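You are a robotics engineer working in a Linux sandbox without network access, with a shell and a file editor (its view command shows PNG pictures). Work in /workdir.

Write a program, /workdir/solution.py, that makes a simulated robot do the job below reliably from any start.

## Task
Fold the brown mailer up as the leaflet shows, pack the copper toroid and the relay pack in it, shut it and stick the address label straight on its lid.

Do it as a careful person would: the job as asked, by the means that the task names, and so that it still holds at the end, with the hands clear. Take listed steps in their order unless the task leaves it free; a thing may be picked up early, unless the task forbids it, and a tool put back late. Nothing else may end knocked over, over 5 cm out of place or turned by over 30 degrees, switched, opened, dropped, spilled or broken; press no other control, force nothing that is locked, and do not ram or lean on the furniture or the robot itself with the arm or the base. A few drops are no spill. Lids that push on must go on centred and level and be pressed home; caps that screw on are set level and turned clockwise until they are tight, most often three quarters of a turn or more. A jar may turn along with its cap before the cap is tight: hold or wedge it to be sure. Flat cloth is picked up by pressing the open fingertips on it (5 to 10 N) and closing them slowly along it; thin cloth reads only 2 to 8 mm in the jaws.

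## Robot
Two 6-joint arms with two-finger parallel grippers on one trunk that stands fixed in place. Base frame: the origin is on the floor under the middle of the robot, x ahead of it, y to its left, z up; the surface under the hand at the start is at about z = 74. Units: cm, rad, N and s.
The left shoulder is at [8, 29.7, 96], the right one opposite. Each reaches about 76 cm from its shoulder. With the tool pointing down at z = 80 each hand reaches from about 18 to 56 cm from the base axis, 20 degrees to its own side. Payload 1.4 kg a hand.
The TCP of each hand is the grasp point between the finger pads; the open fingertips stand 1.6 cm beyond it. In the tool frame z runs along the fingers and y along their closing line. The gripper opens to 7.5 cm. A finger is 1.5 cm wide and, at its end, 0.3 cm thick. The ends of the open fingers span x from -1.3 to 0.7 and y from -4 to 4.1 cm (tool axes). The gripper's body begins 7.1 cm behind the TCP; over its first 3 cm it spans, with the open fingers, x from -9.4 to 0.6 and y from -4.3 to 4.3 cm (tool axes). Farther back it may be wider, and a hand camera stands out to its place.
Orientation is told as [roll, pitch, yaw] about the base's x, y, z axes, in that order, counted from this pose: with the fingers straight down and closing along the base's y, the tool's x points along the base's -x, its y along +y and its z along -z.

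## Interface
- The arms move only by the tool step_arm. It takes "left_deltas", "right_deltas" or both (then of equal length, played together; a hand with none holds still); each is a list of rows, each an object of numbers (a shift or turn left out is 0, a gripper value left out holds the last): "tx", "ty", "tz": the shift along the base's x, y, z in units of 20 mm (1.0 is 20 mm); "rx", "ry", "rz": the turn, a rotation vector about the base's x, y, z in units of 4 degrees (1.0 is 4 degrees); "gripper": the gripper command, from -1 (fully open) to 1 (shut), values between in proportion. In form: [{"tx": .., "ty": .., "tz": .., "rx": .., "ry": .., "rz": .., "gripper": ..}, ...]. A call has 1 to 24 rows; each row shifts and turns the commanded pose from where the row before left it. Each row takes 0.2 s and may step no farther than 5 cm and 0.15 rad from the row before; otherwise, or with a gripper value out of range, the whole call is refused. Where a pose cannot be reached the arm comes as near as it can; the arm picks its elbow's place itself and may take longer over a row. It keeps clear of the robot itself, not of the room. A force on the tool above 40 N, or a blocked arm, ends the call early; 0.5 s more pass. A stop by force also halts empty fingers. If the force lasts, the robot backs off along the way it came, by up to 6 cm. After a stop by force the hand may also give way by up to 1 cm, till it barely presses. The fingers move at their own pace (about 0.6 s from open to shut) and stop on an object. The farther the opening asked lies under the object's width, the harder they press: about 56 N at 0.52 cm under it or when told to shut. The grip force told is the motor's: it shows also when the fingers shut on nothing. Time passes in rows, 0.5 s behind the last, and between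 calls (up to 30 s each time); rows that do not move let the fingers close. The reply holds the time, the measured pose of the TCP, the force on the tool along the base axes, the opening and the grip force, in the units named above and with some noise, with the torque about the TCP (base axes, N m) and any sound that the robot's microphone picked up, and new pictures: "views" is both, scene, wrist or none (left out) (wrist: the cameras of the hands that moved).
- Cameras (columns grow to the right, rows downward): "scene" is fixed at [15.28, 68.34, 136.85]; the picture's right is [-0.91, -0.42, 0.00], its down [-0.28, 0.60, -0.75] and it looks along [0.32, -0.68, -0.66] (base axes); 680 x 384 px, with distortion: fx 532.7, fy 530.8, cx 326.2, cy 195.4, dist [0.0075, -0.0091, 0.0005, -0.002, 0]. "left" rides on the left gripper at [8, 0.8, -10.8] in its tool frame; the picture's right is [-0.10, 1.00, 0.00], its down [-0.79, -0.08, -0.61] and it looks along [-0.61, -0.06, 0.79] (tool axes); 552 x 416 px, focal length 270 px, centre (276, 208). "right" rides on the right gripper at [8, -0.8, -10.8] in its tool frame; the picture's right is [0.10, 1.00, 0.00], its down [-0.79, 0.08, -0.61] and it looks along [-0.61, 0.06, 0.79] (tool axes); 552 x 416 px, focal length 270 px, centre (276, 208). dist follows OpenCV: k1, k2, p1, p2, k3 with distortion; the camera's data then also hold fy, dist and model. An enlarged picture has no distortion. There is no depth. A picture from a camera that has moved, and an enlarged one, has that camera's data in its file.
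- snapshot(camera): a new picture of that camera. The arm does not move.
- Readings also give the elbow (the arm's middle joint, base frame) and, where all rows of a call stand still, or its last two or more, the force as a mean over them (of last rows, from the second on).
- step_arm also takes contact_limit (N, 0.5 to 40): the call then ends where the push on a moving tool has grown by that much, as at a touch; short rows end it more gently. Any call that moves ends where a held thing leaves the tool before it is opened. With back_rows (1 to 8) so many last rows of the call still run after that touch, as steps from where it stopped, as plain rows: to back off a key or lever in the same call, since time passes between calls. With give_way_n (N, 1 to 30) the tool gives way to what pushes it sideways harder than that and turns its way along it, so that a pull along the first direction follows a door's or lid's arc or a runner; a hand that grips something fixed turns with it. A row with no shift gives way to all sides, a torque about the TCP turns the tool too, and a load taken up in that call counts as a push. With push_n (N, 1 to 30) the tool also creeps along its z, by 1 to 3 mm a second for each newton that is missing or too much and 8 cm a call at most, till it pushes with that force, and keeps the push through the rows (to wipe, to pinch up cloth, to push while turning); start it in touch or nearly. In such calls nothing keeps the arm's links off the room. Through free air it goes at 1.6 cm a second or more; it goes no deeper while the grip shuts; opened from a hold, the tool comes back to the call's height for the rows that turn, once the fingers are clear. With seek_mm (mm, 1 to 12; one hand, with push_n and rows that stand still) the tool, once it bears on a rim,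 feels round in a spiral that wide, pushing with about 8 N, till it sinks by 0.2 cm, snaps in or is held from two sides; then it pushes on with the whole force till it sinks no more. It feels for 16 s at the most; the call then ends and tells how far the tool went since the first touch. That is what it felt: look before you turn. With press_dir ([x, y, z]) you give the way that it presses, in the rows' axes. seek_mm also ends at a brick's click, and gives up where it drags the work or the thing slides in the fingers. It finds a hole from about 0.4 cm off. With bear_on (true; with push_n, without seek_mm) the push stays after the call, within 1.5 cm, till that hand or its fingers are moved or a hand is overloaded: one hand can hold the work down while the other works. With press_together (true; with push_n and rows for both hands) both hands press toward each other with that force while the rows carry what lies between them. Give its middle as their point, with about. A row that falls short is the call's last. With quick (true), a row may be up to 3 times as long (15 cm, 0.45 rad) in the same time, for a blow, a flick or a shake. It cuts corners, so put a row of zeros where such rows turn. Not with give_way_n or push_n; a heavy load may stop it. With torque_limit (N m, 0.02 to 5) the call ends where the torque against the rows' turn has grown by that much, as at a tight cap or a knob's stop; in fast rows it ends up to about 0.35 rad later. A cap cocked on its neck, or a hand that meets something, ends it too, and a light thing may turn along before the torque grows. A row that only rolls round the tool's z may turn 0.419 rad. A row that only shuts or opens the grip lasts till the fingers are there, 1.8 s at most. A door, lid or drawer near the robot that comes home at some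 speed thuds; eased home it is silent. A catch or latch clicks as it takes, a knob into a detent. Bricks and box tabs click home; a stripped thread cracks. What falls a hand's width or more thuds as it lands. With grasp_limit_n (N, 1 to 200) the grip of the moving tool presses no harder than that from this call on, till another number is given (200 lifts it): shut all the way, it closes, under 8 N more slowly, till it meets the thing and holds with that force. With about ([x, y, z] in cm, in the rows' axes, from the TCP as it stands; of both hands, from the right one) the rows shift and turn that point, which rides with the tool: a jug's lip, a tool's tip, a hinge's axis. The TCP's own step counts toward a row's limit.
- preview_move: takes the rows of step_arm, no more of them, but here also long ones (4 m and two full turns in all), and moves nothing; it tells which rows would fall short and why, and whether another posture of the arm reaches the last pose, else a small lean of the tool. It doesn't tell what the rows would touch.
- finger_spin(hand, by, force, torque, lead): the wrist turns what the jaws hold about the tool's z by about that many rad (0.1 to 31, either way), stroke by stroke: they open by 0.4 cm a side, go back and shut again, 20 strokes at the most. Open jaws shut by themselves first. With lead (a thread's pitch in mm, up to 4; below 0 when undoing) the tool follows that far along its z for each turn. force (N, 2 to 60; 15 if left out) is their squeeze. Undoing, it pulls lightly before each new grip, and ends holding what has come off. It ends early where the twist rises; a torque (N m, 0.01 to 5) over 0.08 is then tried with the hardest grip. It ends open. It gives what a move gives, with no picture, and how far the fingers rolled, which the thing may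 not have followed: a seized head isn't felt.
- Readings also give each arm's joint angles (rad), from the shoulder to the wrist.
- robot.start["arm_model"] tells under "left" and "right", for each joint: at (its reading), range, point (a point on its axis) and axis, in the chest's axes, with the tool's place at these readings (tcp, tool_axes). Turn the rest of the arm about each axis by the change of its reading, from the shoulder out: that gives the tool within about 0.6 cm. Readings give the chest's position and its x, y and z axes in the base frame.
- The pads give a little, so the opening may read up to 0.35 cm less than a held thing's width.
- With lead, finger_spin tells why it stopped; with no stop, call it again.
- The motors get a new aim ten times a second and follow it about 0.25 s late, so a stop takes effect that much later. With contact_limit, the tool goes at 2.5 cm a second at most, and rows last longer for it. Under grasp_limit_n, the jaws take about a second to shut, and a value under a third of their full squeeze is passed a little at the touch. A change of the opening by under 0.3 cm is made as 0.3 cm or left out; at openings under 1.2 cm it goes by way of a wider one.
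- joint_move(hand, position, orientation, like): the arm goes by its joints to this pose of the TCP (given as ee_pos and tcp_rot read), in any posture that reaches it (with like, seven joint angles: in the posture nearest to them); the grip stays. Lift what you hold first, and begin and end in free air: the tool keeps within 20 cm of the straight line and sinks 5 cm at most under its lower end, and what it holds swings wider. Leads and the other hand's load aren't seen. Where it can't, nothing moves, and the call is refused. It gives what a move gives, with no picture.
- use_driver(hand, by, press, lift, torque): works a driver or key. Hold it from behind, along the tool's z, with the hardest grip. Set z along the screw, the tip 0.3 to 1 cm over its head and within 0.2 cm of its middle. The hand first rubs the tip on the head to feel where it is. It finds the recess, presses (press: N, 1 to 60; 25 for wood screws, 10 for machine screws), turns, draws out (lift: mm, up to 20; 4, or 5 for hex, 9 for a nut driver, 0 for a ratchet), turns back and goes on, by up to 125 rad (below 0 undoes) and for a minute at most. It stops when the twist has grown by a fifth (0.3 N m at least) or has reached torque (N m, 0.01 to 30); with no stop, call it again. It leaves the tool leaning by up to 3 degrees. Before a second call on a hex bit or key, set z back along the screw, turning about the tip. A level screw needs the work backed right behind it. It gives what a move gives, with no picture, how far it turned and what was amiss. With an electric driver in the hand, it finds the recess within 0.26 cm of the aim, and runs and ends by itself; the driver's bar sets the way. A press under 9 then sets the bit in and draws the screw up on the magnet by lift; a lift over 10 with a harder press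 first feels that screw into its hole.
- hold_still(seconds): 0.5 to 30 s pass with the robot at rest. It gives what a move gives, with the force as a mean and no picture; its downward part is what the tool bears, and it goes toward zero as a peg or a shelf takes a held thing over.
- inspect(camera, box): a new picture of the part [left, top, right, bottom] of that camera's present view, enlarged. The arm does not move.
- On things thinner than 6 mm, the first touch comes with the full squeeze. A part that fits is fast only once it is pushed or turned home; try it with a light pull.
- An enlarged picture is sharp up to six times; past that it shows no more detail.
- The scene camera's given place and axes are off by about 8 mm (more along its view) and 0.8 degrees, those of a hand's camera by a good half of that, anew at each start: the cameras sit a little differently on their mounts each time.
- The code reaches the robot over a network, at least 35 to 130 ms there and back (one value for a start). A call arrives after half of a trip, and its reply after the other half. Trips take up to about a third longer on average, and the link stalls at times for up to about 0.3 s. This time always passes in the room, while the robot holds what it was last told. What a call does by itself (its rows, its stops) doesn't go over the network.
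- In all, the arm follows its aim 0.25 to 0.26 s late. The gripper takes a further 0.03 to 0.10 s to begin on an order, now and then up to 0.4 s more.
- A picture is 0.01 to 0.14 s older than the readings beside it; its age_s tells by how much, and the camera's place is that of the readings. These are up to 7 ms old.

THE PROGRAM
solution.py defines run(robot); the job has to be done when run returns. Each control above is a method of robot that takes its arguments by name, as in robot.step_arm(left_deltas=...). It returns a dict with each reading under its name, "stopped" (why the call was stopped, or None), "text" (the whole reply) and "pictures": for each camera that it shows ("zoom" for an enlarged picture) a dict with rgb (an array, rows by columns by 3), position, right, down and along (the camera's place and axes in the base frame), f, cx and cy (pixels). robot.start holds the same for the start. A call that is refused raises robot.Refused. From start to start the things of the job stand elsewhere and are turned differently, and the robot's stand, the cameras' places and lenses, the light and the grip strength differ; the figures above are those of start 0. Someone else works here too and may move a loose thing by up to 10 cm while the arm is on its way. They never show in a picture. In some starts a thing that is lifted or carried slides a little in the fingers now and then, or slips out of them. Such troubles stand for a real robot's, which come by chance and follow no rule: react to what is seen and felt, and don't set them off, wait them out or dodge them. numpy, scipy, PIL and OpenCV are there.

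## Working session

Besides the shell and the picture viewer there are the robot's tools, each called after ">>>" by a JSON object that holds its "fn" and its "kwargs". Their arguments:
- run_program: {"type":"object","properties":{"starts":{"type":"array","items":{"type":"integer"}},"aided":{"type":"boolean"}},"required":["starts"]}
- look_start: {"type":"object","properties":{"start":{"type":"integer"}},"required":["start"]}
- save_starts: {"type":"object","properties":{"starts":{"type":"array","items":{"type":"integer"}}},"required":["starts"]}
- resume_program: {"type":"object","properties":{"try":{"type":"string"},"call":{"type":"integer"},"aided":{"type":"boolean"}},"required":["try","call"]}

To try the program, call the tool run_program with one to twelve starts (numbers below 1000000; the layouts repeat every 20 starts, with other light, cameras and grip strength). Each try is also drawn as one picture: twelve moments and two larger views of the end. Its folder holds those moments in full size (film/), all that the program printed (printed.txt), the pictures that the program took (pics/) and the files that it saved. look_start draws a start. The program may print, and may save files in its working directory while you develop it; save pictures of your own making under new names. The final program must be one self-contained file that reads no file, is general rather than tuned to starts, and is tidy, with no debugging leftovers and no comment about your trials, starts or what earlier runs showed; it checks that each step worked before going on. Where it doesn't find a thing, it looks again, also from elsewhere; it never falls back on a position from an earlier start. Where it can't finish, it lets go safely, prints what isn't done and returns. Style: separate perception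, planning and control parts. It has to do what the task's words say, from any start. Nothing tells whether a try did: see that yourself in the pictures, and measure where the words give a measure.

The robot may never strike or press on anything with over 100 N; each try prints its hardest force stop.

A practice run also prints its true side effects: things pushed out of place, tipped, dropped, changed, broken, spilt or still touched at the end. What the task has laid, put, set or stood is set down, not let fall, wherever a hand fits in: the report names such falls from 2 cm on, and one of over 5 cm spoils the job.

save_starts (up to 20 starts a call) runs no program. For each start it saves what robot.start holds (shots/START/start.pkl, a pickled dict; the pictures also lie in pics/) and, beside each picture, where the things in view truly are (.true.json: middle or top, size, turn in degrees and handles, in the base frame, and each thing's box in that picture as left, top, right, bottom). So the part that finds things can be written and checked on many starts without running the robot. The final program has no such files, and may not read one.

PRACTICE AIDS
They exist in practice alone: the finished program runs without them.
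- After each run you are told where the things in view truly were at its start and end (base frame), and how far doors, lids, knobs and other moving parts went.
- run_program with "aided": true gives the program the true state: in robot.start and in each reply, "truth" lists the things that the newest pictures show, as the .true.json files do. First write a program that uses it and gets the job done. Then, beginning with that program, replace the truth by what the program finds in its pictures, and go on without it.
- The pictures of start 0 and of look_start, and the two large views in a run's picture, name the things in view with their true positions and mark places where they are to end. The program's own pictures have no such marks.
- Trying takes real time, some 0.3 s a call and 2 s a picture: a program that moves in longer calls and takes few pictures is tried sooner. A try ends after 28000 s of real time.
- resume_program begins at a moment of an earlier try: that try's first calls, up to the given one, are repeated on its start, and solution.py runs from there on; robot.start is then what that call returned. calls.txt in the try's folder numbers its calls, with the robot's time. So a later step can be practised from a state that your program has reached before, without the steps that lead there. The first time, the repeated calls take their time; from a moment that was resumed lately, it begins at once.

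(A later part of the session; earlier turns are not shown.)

>>> {"fn": "run_program", "kwargs": {"starts": [160,161,162,163,164,165,166,168,169,170,172,179], "aided": true}}

```text
start 160: the program ran to its end; ended at 362 s after 252 calls; force stops 0; side effects: none; picture: runs/139_start160/film.png
truly, at the start (base frame, cm): brown mailer middle [30.8, 9.6, 74.1], turned -117.0 degrees; copper toroid middle [30.2, 29.4, 74.8], turned 84.0 degrees; brown mailer inside top [31.1, 9.4, 74.3], turned -117.0 degrees; relay pack middle [48.2, 26.7, 74.8], turned -68.0 degrees; address label middle [40.0, -22.6, 81.6], turned -54.0 degrees; brown mailer right outer wall middle [25.6, -0.8, 74.1], turned to -0.0 degrees (shut 90.0, open 0.0); brown mailer right wall top middle [24.2, -3.6, 74.1], turned to -0.0 degrees (shut 90.0, open 0.0); brown mailer right back ear middle [32.6, -3.0, 74.1], turned to 0.0 degrees (shut 90.0, open 0.0); brown mailer right inner wall middle [22.8, -6.4, 74.1], turned to -0.0 degrees (shut 90.0, open 0.0); brown mailer left inner wall middle [38.8, 25.5, 74.1], turned to -0.0 degrees (shut 90.0, open 0.0); brown mailer left wall top middle [37.4, 22.8, 74.1], turned to -0.0 degrees (shut 90.0, open 0.0); brown mailer left front ear middle [29.0, 22.1, 74.1], turned to -0.0 degrees (shut 90.0, open 0.0); brown mailer right front ear middle [19.7, 3.5, 74.1], turned to -0.0 degrees (shut 90.0, open 0.0); brown mailer left outer wall middle [36.0, 20.0, 74.1], turned to -0.0 degrees (shut 90.0, open 0.0); brown mailer right lid wing middle [39.4, -5.6, 74.1], turned to 0.0 degrees (shut 90.0, open 0.0); brown mailer back wall middle [37.4, 6.3, 74.1], turned to -0.0 degrees (shut 90.0, open 0.0)
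truly, at the end (base frame, cm): brown mailer middle [30.8, 9.6, 74.1], turned -117.0 degrees; copper toroid middle [30.2, 29.4, 74.8], turned 84.0 degrees; brown mailer inside top [31.1, 9.4, 74.3], turned -117.0 degrees; relay pack middle [34.7, 40.3, 74.8], turned -28.0 degrees; address label middle [40.0, -22.6, 81.6], turned -54.0 degrees; brown mailer left inner wall middle [38.8, 25.5, 74.1], turned to -0.0 degrees (shut 90.0, open 0.0); brown mailer left wall top middle [37.4, 22.8, 74.1], turned to -0.0 degrees (shut 90.0, open 0.0); label feeder middle [44.6, -19.2, 77.7], turned -54.0 degrees; brown mailer left outer wall middle [36.0, 20.0, 74.1], turned to -0.0 degrees (shut 90.0, open 0.0); brown mailer left front ear middle [29.0, 22.1, 74.1], turned to -0.0 degrees (shut 90.0, open 0.0); brown mailer left back ear middle [41.9, 15.7, 74.1], turned to 0.0 degrees (shut 90.0, open 0.0); brown mailer front wall middle [24.2, 12.9, 74.1], turned to 0.0 degrees (shut 90.0, open 0.0); brown mailer left lid wing middle [48.1, 11.8, 74.1], turned to 0.0 degrees (shut 90.0, open 0.0); brown mailer back wall middle [37.4, 6.3, 74.1], turned to -0.0 degrees (shut 90.0, open 0.0); brown mailer right lid wing middle [39.4, -5.6, 74.1], turned to 0.0 degrees (shut 90.0, open 0.0); brown mailer lid middle [43.8, 3.1, 74.1], turned to -0.0 degrees (shut 90.0, open 0.0)
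truly, parts that move: brown mailer right outer wall turns from 90 (shut) to 0 (open) degrees: -0 at the start, -0 to -0 on the way, -0 at the end; brown mailer right wall top turns from 90 (shut) to 0 (open) degrees: -0 at the start, -0 to -0 on the way, -0 at the end; brown mailer right back ear turns from 90 (shut) to 0 (open) degrees: 0 at the start, 0 to 0 on the way, 0 at the end; brown mailer right inner wall turns from 90 (shut) to 0 (open) degrees: -0 at the start, -0 to -0 on the way, -0 at the end; brown mailer left inner wall turns from 90 (shut) to 0 (open) degrees: -0 at the start, -0 to -0 on the way, -0 at the end; brown mailer left wall top turns from 90 (shut) to 0 (open) degrees: -0 at the start, -0 to -0 on the way, -0 at the end; brown mailer left front ear turns from 90 (shut) to 0 (open) degrees: -0 at the start, -0 to -0 on the way, -0 at the end; brown mailer right front ear turns from 90 (shut) to 0 (open) degrees: -0 at the start, -0 to -0 on the way, -0 at the end

start 161: the program ran to its end; ended at 1583 s after 668 calls; force stops 0; side effects: none; picture: runs/139_start161/film.png
truly, at the start (base frame, cm): brown mailer middle [36.0, -9.8, 74.1], turned 124.0 degrees; copper toroid middle [37.2, 8.5, 74.8], turned -155.0 degrees; brown mailer inside top [35.7, -10.0, 74.3], turned 124.0 degrees; relay pack middle [46.8, 29.0, 74.8], turned 97.0 degrees; address label middle [36.9, -48.6, 81.6], turned -89.0 degrees; brown mailer back wall middle [30.0, -13.9, 74.1], turned to -0.0 degrees (shut 90.0, open 0.0); brown mailer right inner wall middle [26.0, 4.9, 74.1], turned to 0.0 degrees (shut 90.0, open 0.0); brown mailer lid middle [24.0, -18.0, 74.1], turned to -0.0 degrees (shut 90.0, open 0.0); brown mailer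 right wall top middle [27.7, 2.4, 74.1], turned to -0.0 degrees (shut 90.0, open 0.0); brown mailer left back ear middle [36.0, -22.5, 74.1], turned to 0.0 degrees (shut 90.0, open 0.0); brown mailer left lid wing middle [29.5, -26.0, 74.1], turned to 0.0 degrees (shut 90.0, open 0.0); brown mailer right outer wall middle [29.5, -0.2, 74.1], turned to -0.0 degrees (shut 90.0, open 0.0); brown mailer right back ear middle [24.2, -5.2, 74.1], turned to 0.0 degrees (shut 90.0, open 0.0); brown mailer right lid wing middle [18.6, -10.0, 74.1], turned to 0.0 degrees (shut 90.0, open 0.0); brown mailer right front ear middle [36.1, 2.9, 74.1], turned to -0.0 degrees (shut 90.0, open 0.0); brown mailer tuck flap middle [18.4, -21.8, 74.1], turned to -0.0 degrees (shut 90.0, open 0.0)
truly, at the end (base frame, cm): address label middle [36.9, -48.6, 81.6], turned -89.0 degrees; brown mailer left wall top middle [36.5, 9.3, 79.8], turned to 82.9 degrees (shut 90.0, open 0.0); label feeder middle [42.6, -48.4, 77.7], turned -89.0 degrees; brown mailer left outer wall middle [36.5, 9.6, 77.0], turned to 89.5 degrees (shut 90.0, open 0.0); brown mailer right wall top middle [35.7, -7.7, 79.8], turned to 80.6 degrees (shut 90.0, open 0.0); brown mailer left inner wall middle [36.5, 8.9, 77.1], turned to 96.3 degrees (shut 90.0, open 0.0); brown mailer left lid wing middle [36.6, 8.5, 77.6], turned to 90.3 degrees (shut 90.0, open 0.0); brown mailer right outer wall middle [35.6, -8.1, 77.0], turned to 89.6 degrees (shut 90.0, open 0.0); brown mailer right inner wall middle [35.7, -7.4, 77.1], turned to 98.6 degrees (shut 90.0, open 0.0); brown mailer right lid wing middle [35.8, -7.0, 77.6], turned to 88.9 degrees (shut 90.0, open 0.0); brown mailer lid middle [36.1, 0.8, 79.6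], turned to 91.1 degrees (shut 90.0, open 0.0); brown mailer tuck flap middle [31.8, 1.0, 76.9], turned to 88.5 degrees (shut 90.0, open 0.0); brown mailer front wall middle [31.5, 1.0, 76.9], turned to 89.1 degrees (shut 90.0, open 0.0); brown mailer back wall middle [40.5, 0.6, 77.0], turned to 91.3 degrees (shut 90.0, open 0.0); leaflet middle [75.0, -12.4, 87.3], turned -97.0 degrees
truly, parts that move: brown mailer back wall turns from 90 (shut) to 0 (open) degrees: -0 at the start, -0.1 to 142.2 on the way, 91.3 at the end; brown mailer right inner wall turns from 90 (shut) to 0 (open) degrees: 0 at the start, 0 to 108.9 on the way, 98.6 at the end; brown mailer lid turns from 90 (shut) to 0 (open) degrees: -0 at the start, -4.1 to 91.5 on the way, 91.1 at the end; brown mailer right wall top turns from 90 (shut) to 0 (open) degrees: -0 at the start, -0 to 92.2 on the way, 80.6 at the end; brown mailer left back ear turns from 90 (shut) to 0 (open) degrees: 0 at the start, -12.5 to 159.9 on the way, 89.4 at the end; brown mailer left lid wing turns from 90 (shut) to 0 (open) degrees: 0 at the start, -0.7 to 151.1 on the way, 90.3 at the end; brown mailer right outer wall turns from 90 (shut) to 0 (open) degrees: -0 at the start, -0 to 90.5 on the way, 89.6 at the end; brown mailer right back ear turns from 90 (shut) to 0 (open) degrees: 0 at the start, -1.1 to 153.2 on the way, 89.4 at the end

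start 162: the program ran to its end; ended at 1577 s after 700 calls; force stops 0; side effects: none; picture: runs/139_start162/film.png
truly, at the start (base frame, cm): brown mailer middle [45.6, 7.0, 74.1], turned 89.0 degrees; copper toroid middle [28.5, 27.8, 74.8], turned -85.0 degrees; brown mailer inside top [45.2, 7.0, 74.3], turned 89.0 degrees; relay pack middle [51.6, 34.6, 74.8], turned 172.0 degrees; address label middle [26.8, -36.8, 81.6], turned -93.0 degrees; brown mailer right lid wing middle [31.3, 17.0, 74.1], turned to 0.0 degrees (shut 90.0, open 0.0); brown mailer left lid wing middle [30.9, -2.4, 74.1], turned to 0.0 degrees (shut 90.0, open 0.0); brown mailer right back ear middle [38.6, 17.6, 74.1], turned to 0.0 degrees (shut 90.0, open 0.0); brown mailer left back ear middle [38.2, -3.3, 74.1], turned to 0.0 degrees (shut 90.0, open 0.0); brown mailer right wall top middle [45.9, 21.8, 74.1], turned to -0.0 degrees (shut 90.0, open 0.0); brown mailer right inner wall middle [46.0, 24.9, 74.1], turned to -0.0 degrees (shut 90.0, open 0.0); brown mailer tuck flap middle [24.2, 7.5, 74.1], turned to -0.0 degrees (shut 90.0, open 0.0); brown mailer right outer wall middle [45.8, 18.7, 74.1], turned to -0.0 degrees (shut 90.0, open 0.0); brown mailer lid middle [31.0, 7.3, 74.1], turned to -0.0 degrees (shut 90.0, open 0.0); brown mailer back wall middle [38.2, 7.2, 74.1], turned to -0.0 degrees (shut 90.0, open 0.0); brown mailer left wall top middle [45.3, -7.8, 74.1], turned to -0.0 degrees (shut 90.0, open 0.0)
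truly, at the end (base frame, cm): brown mailer middle [36.7, -14.9, 74.1], turned -87.0 degrees; address label middle [37.0, -16.5, 79.7], turned -89.0 degrees; brown mailer right wall top middle [37.1, -23.4, 79.8], turned to 83.3 degrees (shut 90.0, open 0.0); label feeder middle [32.1, -37.3, 77.7], turned -93.0 degrees; brown mailer right lid wing middle [37.3, -22.6, 77.5], turned to 88.9 degrees (shut 90.0, open 0.0); brown mailer right outer wall middle [37.1, -23.7, 77.0], turned to 89.5 degrees (shut 90.0, open 0.0); brown mailer right front ear middle [34.5, -23.5, 76.8], turned to 89.4 degrees (shut 90.0, open 0.0); brown mailer right inner wall middle [37.1, -23.0, 77.1], turned to 95.9 degrees (shut 90.0, open 0.0); brown mailer lid middle [36.8, -14.9, 79.5], turned to 91.5 degrees (shut 90.0, open 0.0); brown mailer front wall middle [32.2, -15.1, 76.9], turned to 89.1 degrees (shut 90.0, open 0.0); brown mailer tuck flap middle [32.5, -15.1, 76.9], turned to 88.0 degrees (shut 90.0, open 0.0); brown mailer back wall middle [41.2, -14.7, 77.0], turned to 91.4 degrees (shut 90.0, open 0.0); brown mailer left wall top middle [36.4, -6.4, 79.8], turned to 80.0 degrees (shut 90.0, open 0.0); brown mailer left lid wing middle [36.6, -7.2, 77.5], turned to 91.6 degrees (shut 90.0, open 0.0); brown mailer left inner wall middle [36.4, -6.7, 77.1], turned to 99.2 degrees (shut 90.0, open 0.0); brown mailer left outer wall middle [36.3, -6.0, 77.0], turned to 89.6 degrees (shut 90.0, open 0.0)
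truly, parts that move: brown mailer right lid wing turns from 90 (shut) to 0 (open) degrees: 0 at the start, -0.3 to 147.5 on the way, 88.9 at the end; brown mailer left lid wing turns from 90 (shut) to 0 (open) degrees: 0 at the start, -0.3 to 153.3 on the way, 91.6 at the end; brown mailer right back ear turns from 90 (shut) to 0 (open) degrees: 0 at the start, -1.2 to 158 on the way, 89.4 at the end; brown mailer left back ear turns from 90 (shut) to 0 (open) degrees: 0 at the start, -13.2 to 158.1 on the way, 89.4 at the end; brown mailer right wall top turns from 90 (shut) to 0 (open) degrees: -0 at the start, -0 to 98.8 on the way, 83.3 at the end; brown mailer right inner wall turns from 90 (shut) to 0 (open) degrees: -0 at the start, -0 to 111 on the way, 95.9 at the end; brown mailer tuck flap turns from 90 (shut) to 0 (open) degrees: -0 at the start, -12.9 to 125.1 on the way, 88 at the end; brown mailer right outer wall turns from 90 (shut) to 0 (open) degrees: -0 at the start, -0.1 to 90.5 on the way, 89.5 at the end

start 163: the program ran to its end; ended at 1436 s after 679 calls; force stops 0; side effects: none; picture: runs/139_start163/film.png
truly, at the start (base frame, cm): brown mailer middle [33.1, -7.2, 74.1], turned -93.0 degrees; copper toroid middle [49.9, 7.8, 74.8], turned 72.0 degrees; brown mailer inside top [33.5, -7.2, 74.3], turned -93.0 degrees; relay pack middle [60.4, 19.8, 74.8], turned -178.0 degrees; address label middle [42.9, -42.1, 81.6], turned -123.0 degrees; brown mailer right front ear middle [25.4, -17.3, 74.1], turned to -0.0 degrees (shut 90.0, open 0.0); brown mailer right outer wall middle [32.5, -18.8, 74.1], turned to -0.0 degrees (shut 90.0, open 0.0); brown mailer front wall middle [25.8, -6.8, 74.1],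 turned to -0.0 degrees (shut 90.0, open 0.0); brown mailer right wall top middle [32.4, -22.0, 74.1], turned to -0.0 degrees (shut 90.0, open 0.0); brown mailer right back ear middle [39.8, -18.0, 74.1], turned to 0.0 degrees (shut 90.0, open 0.0); brown mailer right inner wall middle [32.2, -25.0, 74.1], turned to 0.0 degrees (shut 90.0, open 0.0); brown mailer back wall middle [40.5, -7.6, 74.1], turned to -0.0 degrees (shut 90.0, open 0.0); brown mailer left front ear middle [26.5, 3.6, 74.1], turned to -0.0 degrees (shut 90.0, open 0.0); brown mailer right lid wing middle [47.1, -17.6, 74.1], turned to 0.0 degrees (shut 90.0, open 0.0); brown mailer left outer wall middle [33.7, 4.4, 74.1], turned to -0.0 degrees (shut 90.0, open 0.0); brown mailer lid middle [47.7, -8.0, 74.1], turned to -0.0 degrees (shut 90.0, open 0.0)
truly, at the end (base frame, cm): brown mailer middle [38.4, -0.8, 74.1], turned -100.0 degrees; address label middle [38.6, -2.2, 79.7], turned -101.0 degrees; label feeder middle [47.6, -45.3, 77.7], turned -123.0 degrees; brown mailer left wall top middle [39.9, 7.6, 79.8], turned to 84.4 degrees (shut 90.0, open 0.0); brown mailer right wall top middle [36.9, -9.2, 79.8], turned to 82.3 degrees (shut 90.0, open 0.0); brown mailer left front ear middle [37.3, 8.0, 76.8], turned to 89.4 degrees (shut 90.0, open 0.0); brown mailer left outer wall middle [40.0, 7.9, 77.0], turned to 89.5 degrees (shut 90.0, open 0.0); brown mailer left inner wall middle [39.8, 7.2, 77.1], turned to 94.9 degrees (shut 90.0, open 0.0); brown mailer left lid wing middle [39.9, 6.7, 77.5], turned to 90.0 degrees (shut 90.0, open 0.0); brown mailer right outer wall middle [36.9, -9.5, 77.0], turned to 89.5 degrees (shut 90.0, open 0.0); brown mailer right inner wall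 middle [37.0, -8.8, 77.1], turned to 96.9 degrees (shut 90.0, open 0.0); brown mailer right lid wing middle [37.2, -8.5, 77.5], turned to 88.9 degrees (shut 90.0, open 0.0); brown mailer lid middle [38.5, -0.8, 79.5], turned to 91.5 degrees (shut 90.0, open 0.0); brown mailer front wall middle [33.9, 0.0, 76.9], turned to 89.1 degrees (shut 90.0, open 0.0); brown mailer tuck flap middle [34.2, -0.1, 76.9], turned to 88.0 degrees (shut 90.0, open 0.0); brown mailer back wall middle [42.8, -1.6, 77.0], turned to 91.4 degrees (shut 90.0, open 0.0)
truly, parts that move: brown mailer right front ear turns from 90 (shut) to 0 (open) degrees: -0 at the start, -1.2 to 155.4 on the way, 89.4 at the end; brown mailer right outer wall turns from 90 (shut) to 0 (open) degrees: -0 at the start, -0.1 to 90.5 on the way, 89.5 at the end; brown mailer front wall turns from 90 (shut) to 0 (open) degrees: -0 at the start, -0 to 134.6 on the way, 89.1 at the end; brown mailer right wall top turns from 90 (shut) to 0 (open) degrees: -0 at the start, -0.3 to 92.5 on the way, 82.3 at the end; brown mailer right back ear turns from 90 (shut) to 0 (open) degrees: 0 at the start, -14.6 to 163.4 on the way, 89.4 at the end; brown mailer right inner wall turns from 90 (shut) to 0 (open) degrees: 0 at the start, 0 to 108.3 on the way, 96.9 at the end; brown mailer back wall turns from 90 (shut) to 0 (open) degrees: -0 at the start, -0 to 143.2 on the way, 91.4 at the end; brown mailer left front ear turns from 90 (shut) to 0 (open) degrees: -0 at the start, -0.8 to 154.8 on the way, 89.4 at the end

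start 164: the program ran to its end; ended at 1662 s after 763 calls; force stops 0; side effects: none; picture: runs/139_start164/film.png
truly, at the start (base frame, cm): brown mailer middle [28.0, 1.7, 74.1], turned -69.0 degrees; copper toroid middle [41.0, 26.7, 74.8], turned -108.0 degrees; brown mailer inside top [28.4, 1.8, 74.3], turned -69.0 degrees; relay pack middle [39.5, 42.8, 74.8], turned -5.0 degrees; address label middle [45.9, -28.6, 81.6], turned -71.0 degrees; brown mailer right front ear middle [25.1, -10.7, 74.1], turned to -0.0 degrees (shut 90.0, open 0.0); brown mailer right outer wall middle [32.2, -9.2, 74.1], turned to -0.0 degrees (shut 90.0, open 0.0); brown mailer front wall middle [21.2, -1.0, 74.1], turned to 0.0 degrees (shut 90.0, open 0.0); brown mailer right wall top middle [33.3, -12.1, 74.1], turned to -0.0 degrees (shut 90.0, open 0.0); brown mailer left lid wing middle [38.0, 16.0, 74.1], turned to 0.0 degrees (shut 90.0, open 0.0); brown mailer left back ear middle [30.9, 14.0, 74.1], turned to 0.0 degrees (shut 90.0, open 0.0); brown mailer right inner wall middle [34.4, -15.0, 74.1], turned to -0.0 degrees (shut 90.0, open 0.0); brown mailer right back ear middle [38.5, -5.5, 74.1], turned to 0.0 degrees (shut 90.0, open 0.0); brown mailer back wall middle [34.8, 4.3, 74.1], turned to -0.0 degrees (shut 90.0, open 0.0); brown mailer left inner wall middle [21.5, 18.3, 74.1], turned to -0.0 degrees (shut 90.0, open 0.0); brown mailer left wall top middle [22.6, 15.5, 74.1], turned to -0.0 degrees (shut 90.0, open 0.0)
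truly, at the end (base frame, cm): brown mailer middle [38.2, -5.5, 74.1], turned -92.0 degrees; copper toroid middle [41.0, 26.7, 74.8], turned -108.0 degrees; brown mailer inside top [38.6, -5.5, 74.3], turned -92.0 degrees; relay pack middle [39.5, 42.8, 74.8], turned -5.0 degrees; address label middle [45.9, -28.6, 81.5], turned -72.0 degrees; brown mailer right lid wing middle [42.6, -15.4, 84.1], turned to -0.1 degrees (shut 90.0, open 0.0); brown mailer right wall top middle [37.9, -14.0, 79.8], turned to 90.5 degrees (shut 90.0, open 0.0); label feeder middle [51.3, -26.8, 77.7], turned -72.0 degrees; brown mailer right outer wall middle [37.9, -14.4, 77.0], turned to 89.5 degrees (shut 90.0, open 0.0); brown mailer right inner wall middle [37.9, -13.7, 77.0], turned to 88.8 degrees (shut 90.0, open 0.0); brown mailer tuck flap middle [43.3, -5.7, 91.0], turned to -0.4 degrees (shut 90.0, open 0.0); brown mailer lid middle [43.0, -5.7, 84.1], turned to -1.4 degrees (shut 90.0, open 0.0); brown mailer left lid wing middle [43.4, 4.0, 84.1], turned to 0.3 degrees (shut 90.0, open 0.0); brown mailer left wall top middle [38.6, 3.0, 79.8], turned to 82.6 degrees (shut 90.0, open 0.0); brown mailer front wall middle [33.7, -5.3, 76.9], turned to 89.4 degrees (shut 90.0, open 0.0); brown mailer back wall middle [42.8, -5.7, 77.0], turned to 89.3 degrees (shut 90.0, open 0.0)
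truly, parts that move: brown mailer right front ear turns from 90 (shut) to 0 (open) degrees: -0 at the start, -1.8 to 155 on the way, 89.3 at the end; brown mailer right outer wall turns from 90 (shut) to 0 (open) degrees: -0 at the start, -0.2 to 90.5 on the way, 89.5 at the end; brown mailer front wall turns from 90 (shut) to 0 (open) degrees: 0 at the start, 0 to 132.4 on the way, 89.4 at the end; brown mailer right wall top turns from 90 (shut) to 0 (open) degrees: -0 at the start, -0.3 to 98.6 on the way, 90.5 at the end; brown mailer left lid wing turns from 90 (shut) to 0 (open) degrees: 0 at the start, 0 to 0.6 on the way, 0.3 at the end; brown mailer left back ear turns from 90 (shut) to 0 (open) degrees: 0 at the start, -15.6 to 163.3 on the way, 89.4 at the end; brown mailer right inner wall turns from 90 (shut) to 0 (open) degrees: -0 at the start, -0 to 110.3 on the way, 88.8 at the end; brown mailer right back ear turns from 90 (shut) to 0 (open) degrees: 0 at the start, -3.5 to 172 on the way, 89.3 at the end

start 165: the program ran to its end; ended at 1506 s after 624 calls; force stops 0; side effects: none; picture: runs/139_start165/film.png
truly, at the start (base frame, cm): brown mailer middle [42.9, 6.6, 74.1], turned -85.0 degrees; copper toroid middle [46.2, 35.8, 74.8], turned 150.0 degrees; brown mailer inside top [43.3, 6.7, 74.3], turned -85.0 degrees; relay pack middle [58.9, 34.9, 74.8], turned 101.0 degrees; address label middle [47.5, -33.1, 81.6], turned -98.0 degrees; brown mailer left inner wall middle [41.2, 24.4, 74.1], turned to -0.0 degrees (shut 90.0, open 0.0); brown mailer left wall top middle [41.5, 21.3, 74.1], turned to -0.0 degrees (shut 90.0, open 0.0); brown mailer left front ear middle [34.8, 16.3, 74.1], turned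 to -0.0 degrees (shut 90.0, open 0.0); brown mailer left outer wall middle [41.8, 18.2, 74.1], turned to -0.0 degrees (shut 90.0, open 0.0); brown mailer left back ear middle [49.1, 17.7, 74.1], turned to 0.0 degrees (shut 90.0, open 0.0); brown mailer front wall middle [35.6, 5.9, 74.1], turned to 0.0 degrees (shut 90.0, open 0.0); brown mailer right front ear middle [36.8, -4.5, 74.1], turned to -0.0 degrees (shut 90.0, open 0.0); brown mailer left lid wing middle [56.5, 17.7, 74.1], turned to 0.0 degrees (shut 90.0, open 0.0); brown mailer back wall middle [50.3, 7.3, 74.1], turned to -0.0 degrees (shut 90.0, open 0.0); brown mailer right outer wall middle [44.0, -5.0, 74.1], turned to -0.0 degrees (shut 90.0, open 0.0); brown mailer right wall top middle [44.3, -8.1, 74.1], turned to -0.0 degrees (shut 90.0, open 0.0)
truly, at the end (base frame, cm): brown mailer middle [39.1, 0.6, 74.1], turned -87.0 degrees; brown mailer inside top [39.5, 0.7, 74.3], turned -87.0 degrees; relay pack middle [40.9, 3.9, 75.1], turned -87.0 degrees; address label middle [47.5, -33.1, 81.6], turned -98.0 degrees; label feeder middle [53.2, -33.9, 77.7], turned -98.0 degrees; brown mailer left wall top middle [38.7, 9.2, 79.8], turned to 83.1 degrees (shut 90.0, open 0.0); brown mailer left lid wing middle [38.5, 8.3, 80.7], turned to 89.7 degrees (shut 90.0, open 0.0); brown mailer right wall top middle [39.4, -7.9, 79.8], turned to 79.8 degrees (shut 90.0, open 0.0); brown mailer right lid wing middle [39.1, -7.1, 80.7], turned to 88.6 degrees (shut 90.0, open 0.0); brown mailer left outer wall middle [38.7, 9.5, 77.0], turned to 89.5 degrees (shut 90.0, open 0.0); brown mailer right outer wall middle [39.5, -8.2, 77.0], turned to 89.6 degrees (shut 90.0, open 0.0); brown mailer left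 inner wall middle [38.7, 8.8, 77.1], turned to 96.1 degrees (shut 90.0, open 0.0); brown mailer tuck flap middle [34.2, 0.4, 83.9], turned to 60.2 degrees (shut 90.0, open 0.0); brown mailer lid middle [40.0, 0.7, 82.3], turned to 52.6 degrees (shut 90.0, open 0.0); brown mailer front wall middle [34.6, 0.4, 76.9], turned to 90.8 degrees (shut 90.0, open 0.0); brown mailer back wall middle [43.6, 0.8, 77.0], turned to 91.2 degrees (shut 90.0, open 0.0)
truly, parts that move: brown mailer left inner wall turns from 90 (shut) to 0 (open) degrees: -0 at the start, -0 to 109.6 on the way, 96.1 at the end; brown mailer left wall top turns from 90 (shut) to 0 (open) degrees: -0 at the start, -0 to 98.6 on the way, 83.1 at the end; brown mailer left front ear turns from 90 (shut) to 0 (open) degrees: -0 at the start, -1.4 to 156.9 on the way, 89.4 at the end; brown mailer left outer wall turns from 90 (shut) to 0 (open) degrees: -0 at the start, -0.1 to 90.4 on the way, 89.5 at the end; brown mailer left back ear turns from 90 (shut) to 0 (open) degrees: 0 at the start, -10.8 to 153.2 on the way, 89.4 at the end; brown mailer front wall turns from 90 (shut) to 0 (open) degrees: 0 at the start, 0 to 135 on the way, 90.8 at the end; brown mailer right front ear turns from 90 (shut) to 0 (open) degrees: -0 at the start, -1.6 to 158.3 on the way, 89.4 at the end; brown mailer left lid wing turns from 90 (shut) to 0 (open) degrees: 0 at the start, -1 to 150.2 on the way, 89.7 at the end

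start 166: the program ran to its end; ended at 843 s after 426 calls; force stops 0; side effects: none; picture: runs/139_start166/film.png
truly, at the start (base frame, cm): brown mailer middle [40.5, -18.6, 74.1], turned -122.0 degrees; copper toroid middle [39.6, 15.6, 74.8], turned -147.0 degrees; brown mailer inside top [40.9, -18.8, 74.3], turned -122.0 degrees; relay pack middle [51.1, 12.3, 74.8], turned -7.0 degrees; address label middle [59.3, -41.1, 81.6], turned -88.0 degrees; brown mailer left front ear middle [40.0, -5.9, 74.1], turned to -0.0 degrees (shut 90.0, open 0.0); brown mailer right front ear middle [28.9, -23.6, 74.1], turned to -0.0 degrees (shut 90.0, open 0.0); brown mailer right outer wall middle [34.3, -28.5, 74.1], turned to -0.0 degrees (shut 90.0, open 0.0); brown mailer right wall top middle [32.7, -31.1, 74.1], turned to -0.0 degrees (shut 90.0, open 0.0); brown mailer right inner wall middle [31.1, -33.7, 74.1], turned to -0.0 degrees (shut 90.0, open 0.0); brown mailer front wall middle [34.3, -14.7, 74.1], turned to 0.0 degrees (shut 90.0, open 0.0); brown mailer right back ear middle [41.1, -31.3, 74.1], turned to 0.0 degrees (shut 90.0, open 0.0); brown mailer left outer wall middle [46.7, -8.7, 74.1], turned to -0.0 degrees (shut 90.0, open 0.0); brown mailer left wall top middle [48.4, -6.1, 74.1], turned to -0.0 degrees (shut 90.0, open 0.0); brown mailer left inner wall middle [50.0, -3.5, 74.1], turned to -0.0 degrees (shut 90.0, open 0.0); brown mailer back wall middle [46.8, -22.5, 74.1], turned to -0.0 degrees (shut 90.0, open 0.0)
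truly, at the end (base frame, cm): brown mailer middle [35.3, -1.9, 75.2], turned -95.0 degrees; brown mailer inside top [35.7, -1.9, 75.2], turned -95.0 degrees; address label middle [59.3, -41.1, 81.6], turned -88.0 degrees; brown mailer right inner wall middle [33.8, -19.7, 75.2], turned to -0.0 degrees (shut 90.0, open 0.0); brown mailer right wall top middle [34.0, -16.6, 75.2], turned to -0.1 degrees (shut 90.0, open 0.0); brown mailer right front ear middle [29.9, -11.9, 78.8], turned to 0.0 degrees (shut 90.0, open 0.0); brown mailer right outer wall middle [34.3, -13.5, 75.2], turned to 0.2 degrees (shut 90.0, open 0.0); brown mailer right back ear middle [41.4, -12.9, 74.2], turned to 0.2 degrees (shut 90.0, open 0.0); brown mailer left inner wall middle [36.8, 15.9, 75.3], turned to -0.0 degrees (shut 90.0, open 0.0); brown mailer right lid wing middle [48.8, -12.8, 74.2], turned to 0.1 degrees (shut 90.0, open 0.0); brown mailer left wall top middle [36.6, 12.8, 75.3], turned to 0.0 degrees (shut 90.0, open 0.0); brown mailer left front ear middle [31.7, 8.9, 78.8], turned to -0.0 degrees (shut 90.0, open 0.0); brown mailer left outer wall middle [36.3, 9.7, 75.2], turned to 0.8 degrees (shut 90.0, open 0.0); brown mailer front wall middle [30.8, -1.5, 78.9], turned to 76.3 degrees (shut 90.0, open 0.0); brown mailer left back ear middle [43.2, 7.9, 74.2], turned to 1.0 degrees (shut 90.0, open 0.0); brown mailer back wall middle [42.5, -2.5, 74.2], turned to 12.6 degrees (shut 90.0, open 0.0)
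truly, parts that move: brown mailer left front ear turns from 90 (shut) to 0 (open) degrees: -0 at the start, -0.1 to -0 on the way, -0 at the end; brown mailer right front ear turns from 90 (shut) to 0 (open) degrees: -0 at the start, -0 to -0 on the way, 0 at the end; brown mailer right outer wall turns from 90 (shut) to 0 (open) degrees: -0 at the start, -0 to 0.7 on the way, 0.2 at the end; brown mailer right wall top turns from 90 (shut) to 0 (open) degrees: -0 at the start, -0.1 to -0 on the way, -0.1 at the end; brown mailer right inner wall turns from 90 (shut) to 0 (open) degrees: -0 at the start, -0 to -0 on the way, -0 at the end; brown mailer front wall turns from 90 (shut) to 0 (open) degrees: 0 at the start, 0 to 129.6 on the way, 76.3 at the end; brown mailer right back ear turns from 90 (shut) to 0 (open) degrees: 0 at the start, 0 to 0.2 on the way, 0.2 at the end; brown mailer left outer wall turns from 90 (shut) to 0 (open) degrees: -0 at the start, -0 to 3.4 on the way, 0.8 at the end

start 168: the program ran to its end; ended at 889 s after 435 calls; force stops 0; side effects: none; picture: runs/139_start168/film.png
truly, at the start (base frame, cm): brown mailer middle [38.1, -0.1, 74.1], turned -115.0 degrees; copper toroid middle [38.3, 25.6, 74.8], turned 46.0 degrees; brown mailer inside top [38.5, -0.3, 74.3], turned -115.0 degrees; relay pack middle [59.7, 42.0, 74.8], turned 77.0 degrees; address label middle [44.9, -31.8, 81.6], turned -81.0 degrees; brown mailer left front ear middle [36.0, 12.4, 74.1], turned to -0.0 degrees (shut 90.0, open 0.0); brown mailer left wall top middle [44.3, 13.3, 74.1], turned to -0.0 degrees (shut 90.0, open 0.0); brown mailer left inner wall middle [45.6, 16.1, 74.1], turned to -0.0 degrees (shut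 90.0, open 0.0); brown mailer left outer wall middle [43.0, 10.5, 74.1], turned to -0.0 degrees (shut 90.0, open 0.0); brown mailer front wall middle [31.5, 3.0, 74.1], turned to 0.0 degrees (shut 90.0, open 0.0); label feeder middle [50.5, -30.9, 77.7], turned -81.0 degrees; brown mailer left back ear middle [49.0, 6.3, 74.1], turned to 0.0 degrees (shut 90.0, open 0.0); brown mailer back wall middle [44.8, -3.2, 74.1], turned to -0.0 degrees (shut 90.0, open 0.0); brown mailer right front ear middle [27.2, -6.5, 74.1], turned to -0.0 degrees (shut 90.0, open 0.0); brown mailer left lid wing middle [55.4, 2.6, 74.1], turned to 0.0 degrees (shut 90.0, open 0.0); brown mailer right outer wall middle [33.2, -10.7, 74.1], turned to -0.0 degrees (shut 90.0, open 0.0)
truly, at the end (base frame, cm): brown mailer middle [37.4, -5.5, 74.1], turned -93.0 degrees; copper toroid middle [38.3, 25.6, 74.8], turned 46.0 degrees; brown mailer inside top [37.8, -5.5, 74.3], turned -93.0 degrees; relay pack middle [68.3, 46.1, 74.8], turned 75.0 degrees; address label middle [44.9, -31.8, 81.5], turned -81.0 degrees; brown mailer right lid wing middle [41.8, -15.5, 84.1], turned to -5.4 degrees (shut 90.0, open 0.0); brown mailer right wall top middle [36.9, -14.0, 79.8], turned to 80.2 degrees (shut 90.0, open 0.0); label feeder middle [50.5, -30.9, 77.7], turned -81.0 degrees; brown mailer tuck flap middle [42.3, -5.8, 91.0], turned to 0.8 degrees (shut 90.0, open 0.0); brown mailer right outer wall middle [36.9, -14.4, 77.0], turned to 89.6 degrees (shut 90.0, open 0.0); brown mailer right inner wall middle [36.9, -13.6, 77.1], turned to 99.0 degrees (shut 90.0, open 0.0); brown mailer right back ear middle [39.5, -14.2, 76.8], turned to 89.4 degrees (shut 90.0, open 0.0); brown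 mailer lid middle [42.2, -5.8, 84.1], turned to -1.0 degrees (shut 90.0, open 0.0); brown mailer left lid wing middle [42.7, 3.9, 84.1], turned to 0.0 degrees (shut 90.0, open 0.0); brown mailer back wall middle [42.0, -5.8, 77.0], turned to 89.3 degrees (shut 90.0, open 0.0); brown mailer front wall middle [32.8, -5.2, 76.9], turned to 89.2 degrees (shut 90.0, open 0.0)
truly, parts that move: brown mailer left front ear turns from 90 (shut) to 0 (open) degrees: -0 at the start, -1.7 to 155.6 on the way, 89.3 at the end; brown mailer left wall top turns from 90 (shut) to 0 (open) degrees: -0 at the start, -0.1 to 98.7 on the way, 86.3 at the end; brown mailer left inner wall turns from 90 (shut) to 0 (open) degrees: -0 at the start, -0 to 110.8 on the way, 93 at the end; brown mailer left outer wall turns from 90 (shut) to 0 (open) degrees: -0 at the start, -0.1 to 90.5 on the way, 89.5 at the end; brown mailer front wall turns from 90 (shut) to 0 (open) degrees: 0 at the start, 0 to 135.2 on the way, 89.2 at the end; brown mailer left back ear turns from 90 (shut) to 0 (open) degrees: 0 at the start, -12 to 172 on the way, 89.4 at the end; brown mailer back wall turns from 90 (shut) to 0 (open) degrees: -0 at the start, -0 to 142 on the way, 89.3 at the end; brown mailer right front ear turns from 90 (shut) to 0 (open) degrees: -0 at the start, -1.7 to 156.1 on the way, 89.4 at the end

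start 169: the program ran to its end; ended at 1895 s after 837 calls; force stops 0; side effects: none; picture: runs/139_start169/film.png
truly, at the start (base frame, cm): brown mailer middle [26.3, -1.3, 74.1], turned -97.0 degrees; copper toroid middle [36.2, 23.3, 74.8], turned -121.0 degrees; brown mailer inside top [26.7, -1.3, 74.3], turned -97.0 degrees; relay pack middle [35.5, 34.2, 74.8], turned 17.0 degrees; address label middle [42.4, -36.0, 81.6], turned -95.0 degrees; brown mailer right back ear middle [32.2, -12.5, 74.1], turned to 0.0 degrees (shut 90.0, open 0.0); brown mailer right outer wall middle [24.9, -12.9, 74.1], turned to -0.0 degrees (shut 90.0, open 0.0); brown mailer right wall top middle [24.5, -16.0, 74.1], turned to -0.0 degrees (shut 90.0, open 0.0); brown mailer right lid wing middle [39.6, -12.6, 74.1], turned to 0.0 degrees (shut 90.0, open 0.0); brown mailer right inner wall middle [24.2, -19.0, 74.1], turned to -0.0 degrees (shut 90.0, open 0.0); brown mailer back wall middle [33.6, -2.2, 74.1], turned to -0.0 degrees (shut 90.0, open 0.0); brown mailer right front ear middle [17.9, -10.8, 74.1], turned to -0.0 degrees (shut 90.0, open 0.0); brown mailer lid middle [40.7, -3.0, 74.1], turned to -0.0 degrees (shut 90.0, open 0.0); brown mailer left inner wall middle [28.4, 16.4, 74.1], turned to -0.0 degrees (shut 90.0, open 0.0); brown mailer left wall top middle [28.0, 13.4, 74.1], turned to -0.0 degrees (shut 90.0, open 0.0); brown mailer left outer wall middle [27.7, 10.3, 74.1], turned to -0.0 degrees (shut 90.0, open 0.0)
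truly, at the end (base frame, cm): brown mailer middle [37.7, -11.0, 74.1], turned -86.0 degrees; address label middle [42.4, -36.0, 81.5], turned -95.0 degrees; brown mailer right wall top middle [38.4, -19.5, 79.8], turned to 80.9 degrees (shut 90.0, open 0.0); brown mailer right outer wall middle [38.4, -19.9, 77.0], turned to 89.6 degrees (shut 90.0, open 0.0); brown mailer right front ear middle [35.7, -19.7, 76.8], turned to 89.4 degrees (shut 90.0, open 0.0); brown mailer right lid wing middle [38.5, -18.7, 77.5], turned to 88.9 degrees (shut 90.0, open 0.0); brown mailer right inner wall middle [38.3, -19.1, 77.1], turned to 98.3 degrees (shut 90.0, open 0.0); label feeder middle [48.1, -36.5, 77.7], turned -95.0 degrees; brown mailer lid middle [37.7, -11.0, 79.5], turned to 91.5 degrees (shut 90.0, open 0.0); brown mailer front wall middle [33.1, -11.4, 76.9], turned to 89.1 degrees (shut 90.0, open 0.0); brown mailer tuck flap middle [33.4, -11.4, 76.9], turned to 88.0 degrees (shut 90.0, open 0.0); brown mailer back wall middle [42.2, -10.7, 77.0], turned to 91.4 degrees (shut 90.0, open 0.0); brown mailer left wall top middle [37.1, -2.5, 79.8], turned to 81.0 degrees (shut 90.0, open 0.0); brown mailer left lid wing middle [37.3, -3.3, 77.5], turned to 90.0 degrees (shut 90.0, open 0.0); brown mailer left inner wall middle [37.1, -2.9, 77.1], turned to 98.2 degrees (shut 90.0, open 0.0); brown mailer left front ear middle [34.4, -2.7, 76.8], turned to 89.4 degrees (shut 90.0, open 0.0)
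truly, parts that move: brown mailer right back ear turns from 90 (shut) to 0 (open) degrees: 0 at the start, -3.3 to 159 on the way, 89.4 at the end; brown mailer right outer wall turns from 90 (shut) to 0 (open) degrees: -0 at the start, -0 to 90.4 on the way, 89.6 at the end; brown mailer right wall top turns from 90 (shut) to 0 (open) degrees: -0 at the start, -0.1 to 93.3 on the way, 80.9 at the end; brown mailer right lid wing turns from 90 (shut) to 0 (open) degrees: 0 at the start, -0.8 to 146.6 on the way, 88.9 at the end; brown mailer right inner wall turns from 90 (shut) to 0 (open) degrees: -0 at the start, -0 to 110 on the way, 98.3 at the end; brown mailer back wall turns from 90 (shut) to 0 (open) degrees: -0 at the start, -0 to 143.5 on the way, 91.4 at the end; brown mailer right front ear turns from 90 (shut) to 0 (open) degrees: -0 at the start, -0 to 153.5 on the way, 89.4 at the end; brown mailer lid turns from 90 (shut) to 0 (open) degrees: -0 at the start, -4 to 91.5 on the way, 91.5 at the end

start 170: the program ran to its end; ended at 999 s after 505 calls; force stops 0; side effects: none; picture: runs/139_start170/film.png
truly, at the start (base frame, cm): brown mailer middle [25.5, -16.6, 74.1], turned -122.0 degrees; copper toroid middle [48.3, 11.3, 74.8], turned 145.0 degrees; brown mailer inside top [25.9, -16.8, 74.3], turned -122.0 degrees; relay pack middle [24.9, 3.9, 74.8], turned 35.0 degrees; address label middle [42.7, -47.8, 81.6], turned -89.0 degrees; brown mailer left front ear middle [25.1, -3.9, 74.1], turned to -0.0 degrees (shut 90.0, open 0.0); brown mailer left wall top middle [33.4, -4.1, 74.1], turned to -0.0 degrees (shut 90.0, open 0.0); brown mailer left inner wall middle [35.1, -1.5, 74.1], turned to -0.0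 degrees (shut 90.0, open 0.0); brown mailer left outer wall middle [31.8, -6.7, 74.1], turned to -0.0 degrees (shut 90.0, open 0.0); brown mailer front wall middle [19.3, -12.7, 74.1], turned to 0.0 degrees (shut 90.0, open 0.0); brown mailer left back ear middle [37.2, -11.6, 74.1], turned to 0.0 degrees (shut 90.0, open 0.0); brown mailer right back ear middle [26.0, -29.3, 74.1], turned to 0.0 degrees (shut 90.0, open 0.0); brown mailer right lid wing middle [32.6, -32.5, 74.1], turned to 0.0 degrees (shut 90.0, open 0.0); brown mailer back wall middle [31.7, -20.5, 74.1], turned to -0.0 degrees (shut 90.0, open 0.0); brown mailer right outer wall middle [19.3, -26.4, 74.1], turned to -0.0 degrees (shut 90.0, open 0.0); brown mailer right wall top middle [17.6, -29.1, 74.1], turned to -0.0 degrees (shut 90.0, open 0.0)
truly, at the end (base frame, cm): brown mailer middle [37.8, -2.4, 74.1], turned -98.0 degrees; brown mailer inside top [38.2, -2.4, 74.3], turned -98.0 degrees; relay pack middle [24.9, 3.9, 74.8], turned 35.0 degrees; address label middle [42.7, -47.8, 81.6], turned -89.0 degrees; brown mailer right lid wing middle [41.2, -12.6, 84.1], turned to 0.2 degrees (shut 90.0, open 0.0); brown mailer right wall top middle [36.6, -10.8, 79.8], turned to 82.6 degrees (shut 90.0, open 0.0); brown mailer right outer wall middle [36.6, -11.1, 77.0], turned to 89.5 degrees (shut 90.0, open 0.0); brown mailer left lid wing middle [44.0, 6.6, 84.1], turned to -1.0 degrees (shut 90.0, open 0.0); brown mailer right back ear middle [39.2, -11.2, 76.8], turned to 89.4 degrees (shut 90.0, open 0.0); brown mailer right inner wall middle [36.7, -10.4, 77.1], turned to 96.6 degrees (shut 90.0, open 0.0); label feeder middle [48.4, -47.7, 77.7], turned -89.0 degrees; brown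 mailer left wall top middle [39.0, 6.1, 79.8], turned to 84.4 degrees (shut 90.0, open 0.0); brown mailer tuck flap middle [42.8, -3.1, 91.0], turned to 0.8 degrees (shut 90.0, open 0.0); brown mailer left front ear middle [36.4, 6.4, 76.8], turned to 89.3 degrees (shut 90.0, open 0.0); brown mailer left outer wall middle [39.1, 6.4, 77.0], turned to 89.5 degrees (shut 90.0, open 0.0); brown mailer left inner wall middle [39.0, 5.7, 77.1], turned to 94.8 degrees (shut 90.0, open 0.0)
truly, parts that move: brown mailer left front ear turns from 90 (shut) to 0 (open) degrees: -0 at the start, -3.5 to 156.1 on the way, 89.3 at the end; brown mailer left wall top turns from 90 (shut) to 0 (open) degrees: -0 at the start, -0.1 to 98.4 on the way, 84.4 at the end; brown mailer left inner wall turns from 90 (shut) to 0 (open) degrees: -0 at the start, -0 to 109.3 on the way, 94.8 at the end; brown mailer left outer wall turns from 90 (shut) to 0 (open) degrees: -0 at the start, -0.1 to 90.4 on the way, 89.5 at the end; brown mailer front wall turns from 90 (shut) to 0 (open) degrees: 0 at the start, 0 to 136.3 on the way, 89 at the end; brown mailer left back ear turns from 90 (shut) to 0 (open) degrees: 0 at the start, -11.5 to 154.8 on the way, 89.3 at the end; brown mailer right back ear turns from 90 (shut) to 0 (open) degrees: 0 at the start, -1.2 to 155 on the way, 89.4 at the end; brown mailer right lid wing turns from 90 (shut) to 0 (open) degrees: 0 at the start, 0 to 0.3 on the way, 0.2 at the end

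start 172: the program ran to its end; ended at 1517 s after 645 calls; force stops 0; side effects: none; picture: runs/139_start172/film.png
truly, at the start (base frame, cm): brown mailer middle [23.6, -9.1, 74.1], turned -89.0 degrees; copper toroid middle [41.9, 17.2, 74.8], turned -102.0 degrees; brown mailer inside top [24.0, -9.1, 74.3], turned -89.0 degrees; relay pack middle [50.2, 12.8, 74.8], turned 21.0 degrees; address label middle [32.5, -43.5, 81.6], turned -109.0 degrees; brown mailer right back ear middle [31.1, -19.4, 74.1], turned to 0.0 degrees (shut 90.0, open 0.0); brown mailer left wall top middle [23.3, 5.6, 74.1], turned to -0.0 degrees (shut 90.0, open 0.0); brown mailer left outer wall middle [23.3, 2.5, 74.1], turned to -0.0 degrees (shut 90.0, open 0.0); brown mailer left back ear middle [30.6, 1.5, 74.1], turned to 0.0 degrees (shut 90.0, open 0.0); brown mailer right lid wing middle [38.4, -18.5, 74.1], turned to 0.0 degrees (shut 90.0, open 0.0); brown mailer left inner wall middle [23.2, 8.7, 74.1], turned to -0.0 degrees (shut 90.0, open 0.0); brown mailer right outer wall middle [23.9, -20.8, 74.1], turned to -0.0 degrees (shut 90.0, open 0.0); brown mailer right wall top middle [24.0, -23.9, 74.1], turned to -0.0 degrees (shut 90.0, open 0.0); brown mailer left lid wing middle [37.9, 0.9, 74.1], turned to 0.0 degrees (shut 90.0, open 0.0); brown mailer right inner wall middle [24.1, -27.0, 74.1], turned to -0.0 degrees (shut 90.0, open 0.0); brown mailer back wall middle [31.0, -9.0, 74.1], turned to -0.0 degrees (shut 90.0, open 0.0)
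truly, at the end (base frame, cm): brown mailer middle [37.9, 0.1, 74.1], turned -95.0 degrees; address label middle [38.0, -1.0, 79.8], turned -95.0 degrees; label feeder middle [37.8, -45.4, 77.7], turned -109.0 degrees; brown mailer left wall top middle [38.7, 8.6, 79.8], turned to 85.9 degrees (shut 90.0, open 0.0); brown mailer left outer wall middle [38.7, 8.9, 77.0], turned to 89.5 degrees (shut 90.0, open 0.0); brown mailer right wall top middle [37.2, -8.4, 79.8], turned to 79.4 degrees (shut 90.0, open 0.0); brown mailer left inner wall middle [38.6, 8.2, 77.1], turned to 93.3 degrees (shut 90.0, open 0.0); brown mailer left lid wing middle [38.7, 7.8, 77.5], turned to 90.0 degrees (shut 90.0, open 0.0); brown mailer right outer wall middle [37.2, -8.7, 77.0], turned to 89.6 degrees (shut 90.0, open 0.0); brown mailer right inner wall middle [37.2, -8.0, 77.2], turned to 99.8 degrees (shut 90.0, open 0.0); brown mailer right lid wing middle [37.4, -7.6, 77.5], turned to 88.9 degrees (shut 90.0, open 0.0); brown mailer right front ear middle [34.6, -8.2, 76.8], turned to 89.4 degrees (shut 90.0, open 0.0); brown mailer lid middle [38.0, 0.1, 79.5], turned to 91.4 degrees (shut 90.0, open 0.0); leaflet middle [65.9, -20.1, 87.3], turned -91.0 degrees; brown mailer front wall middle [33.4, 0.5, 76.9], turned to 89.1 degrees (shut 90.0, open 0.0); brown mailer tuck flap middle [33.7, 0.5, 76.9], turned to 88.1 degrees (shut 90.0, open 0.0)
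truly, parts that move: brown mailer right back ear turns from 90 (shut) to 0 (open) degrees: 0 at the start, -11.9 to 160.1 on the way, 89.4 at the end; brown mailer left wall top turns from 90 (shut) to 0 (open) degrees: -0 at the start, -0 to 99.3 on the way, 85.9 at the end; brown mailer left outer wall turns from 90 (shut) to 0 (open) degrees: -0 at the start, -0.1 to 90.4 on the way, 89.5 at the end; brown mailer left back ear turns from 90 (shut) to 0 (open) degrees: 0 at the start, -1.1 to 158.3 on the way, 89.4 at the end; brown mailer right lid wing turns from 90 (shut) to 0 (open) degrees: 0 at the start, 0 to 148.5 on the way, 88.9 at the end; brown mailer left inner wall turns from 90 (shut) to 0 (open) degrees: -0 at the start, -0 to 109.2 on the way, 93.3 at the end; brown mailer right outer wall turns from 90 (shut) to 0 (open) degrees: -0 at the start, -0.1 to 90.5 on the way, 89.6 at the end; brown mailer right wall top turns from 90 (shut) to 0 (open) degrees: -0 at the start, -0.3 to 91.8 on the way, 79.4 at the end

start 179: the program ran to its end; ended at 2065 s after 883 calls; force stops 0; side effects: none; picture: runs/139_start179/film.png
truly, at the start (base frame, cm): brown mailer middle [30.3, -0.6, 74.1], turned -69.0 degrees; copper toroid middle [32.9, 25.7, 74.8], turned -103.0 degrees; brown mailer inside top [30.7, -0.5, 74.3], turned -69.0 degrees; relay pack middle [41.0, 26.3, 74.8], turned -147.0 degrees; address label middle [34.3, -40.2, 81.6], turned -53.0 degrees; brown mailer right outer wall middle [34.5, -11.5, 74.1], turned to -0.0 degrees (shut 90.0, open 0.0); brown mailer right front ear middle [27.3, -12.9, 74.1], turned to -0.0 degrees (shut 90.0, open 0.0); brown mailer right wall top middle [35.6, -14.5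, 74.1], turned to -0.0 degrees (shut 90.0, open 0.0); brown mailer right inner wall middle [36.6, -17.3, 74.1], turned to -0.0 degrees (shut 90.0, open 0.0); brown mailer right back ear middle [40.8, -7.9, 74.1], turned to 0.0 degrees (shut 90.0, open 0.0); brown mailer front wall middle [23.5, -3.2, 74.1], turned to 0.0 degrees (shut 90.0, open 0.0); brown mailer left wall top middle [25.1, 13.2, 74.1], turned to -0.0 degrees (shut 90.0, open 0.0); brown mailer left back ear middle [33.4, 11.7, 74.1], turned to 0.0 degrees (shut 90.0, open 0.0); brown mailer left inner wall middle [24.0, 16.1, 74.1], turned to -0.0 degrees (shut 90.0, open 0.0); brown mailer left outer wall middle [26.2, 10.3, 74.1], turned to -0.0 degrees (shut 90.0, open 0.0); brown mailer back wall middle [37.2, 2.0, 74.1], turned to -0.0 degrees (shut 90.0, open 0.0)
truly, at the end (base frame, cm): brown mailer middle [37.6, 15.3, 74.1], turned -95.0 degrees; copper toroid middle [39.2, 11.0, 75.1], turned 135.0 degrees; brown mailer inside top [38.0, 15.2, 74.3], turned -95.0 degrees; relay pack middle [39.9, 17.9, 75.1], turned 88.0 degrees; address label middle [34.3, -40.2, 81.6], turned -53.0 degrees; brown mailer left lid wing middle [39.2, 22.9, 83.0], turned to 89.8 degrees (shut 90.0, open 0.0); brown mailer left wall top middle [38.4, 23.7, 79.8], turned to 81.9 degrees (shut 90.0, open 0.0); brown mailer tuck flap middle [36.2, 15.4, 87.8], turned to 65.5 degrees (shut 90.0, open 0.0); label feeder middle [38.8, -36.7, 77.7], turned -53.0 degrees; brown mailer left outer wall middle [38.4, 24.1, 77.0], turned to 89.5 degrees (shut 90.0, open 0.0); brown mailer left inner wall middle [38.4, 23.4, 77.1], turned to 97.3 degrees (shut 90.0, open 0.0); brown mailer left front ear middle [35.8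, 24.0, 76.8], turned to 89.4 degrees (shut 90.0, open 0.0); brown mailer lid middle [40.4, 15.0, 83.8], turned to 22.8 degrees (shut 90.0, open 0.0); brown mailer front wall middle [33.1, 15.7, 76.9], turned to 89.8 degrees (shut 90.0, open 0.0); brown mailer back wall middle [42.1, 14.8, 77.0], turned to 90.6 degrees (shut 90.0, open 0.0); brown mailer right lid wing middle [37.8, 7.4, 83.0], turned to 87.7 degrees (shut 90.0, open 0.0)
truly, parts that move: brown mailer right outer wall turns from 90 (shut) to 0 (open) degrees: -0 at the start, -0.1 to 90.5 on the way, 89.5 at the end; brown mailer right front ear turns from 90 (shut) to 0 (open) degrees: -0 at the start, -1.1 to 154.9 on the way, 89.4 at the end; brown mailer right wall top turns from 90 (shut) to 0 (open) degrees: -0 at the start, -0.2 to 98.6 on the way, 82.6 at the end; brown mailer right inner wall turns from 90 (shut) to 0 (open) degrees: -0 at the start, -0 to 110.5 on the way, 96.6 at the end; brown mailer right back ear turns from 90 (shut) to 0 (open) degrees: 0 at the start, -12 to 162.9 on the way, 89.4 at the end; brown mailer front wall turns from 90 (shut) to 0 (open) degrees: 0 at the start, 0 to 134.6 on the way, 89.8 at the end; brown mailer left wall top turns from 90 (shut) to 0 (open) degrees: -0 at the start, -0.2 to 92.1 on the way, 81.9 at the end; brown mailer left back ear turns from 90 (shut) to 0 (open) degrees: 0 at the start, -1 to 159.1 on the way, 89.4 at the end
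```

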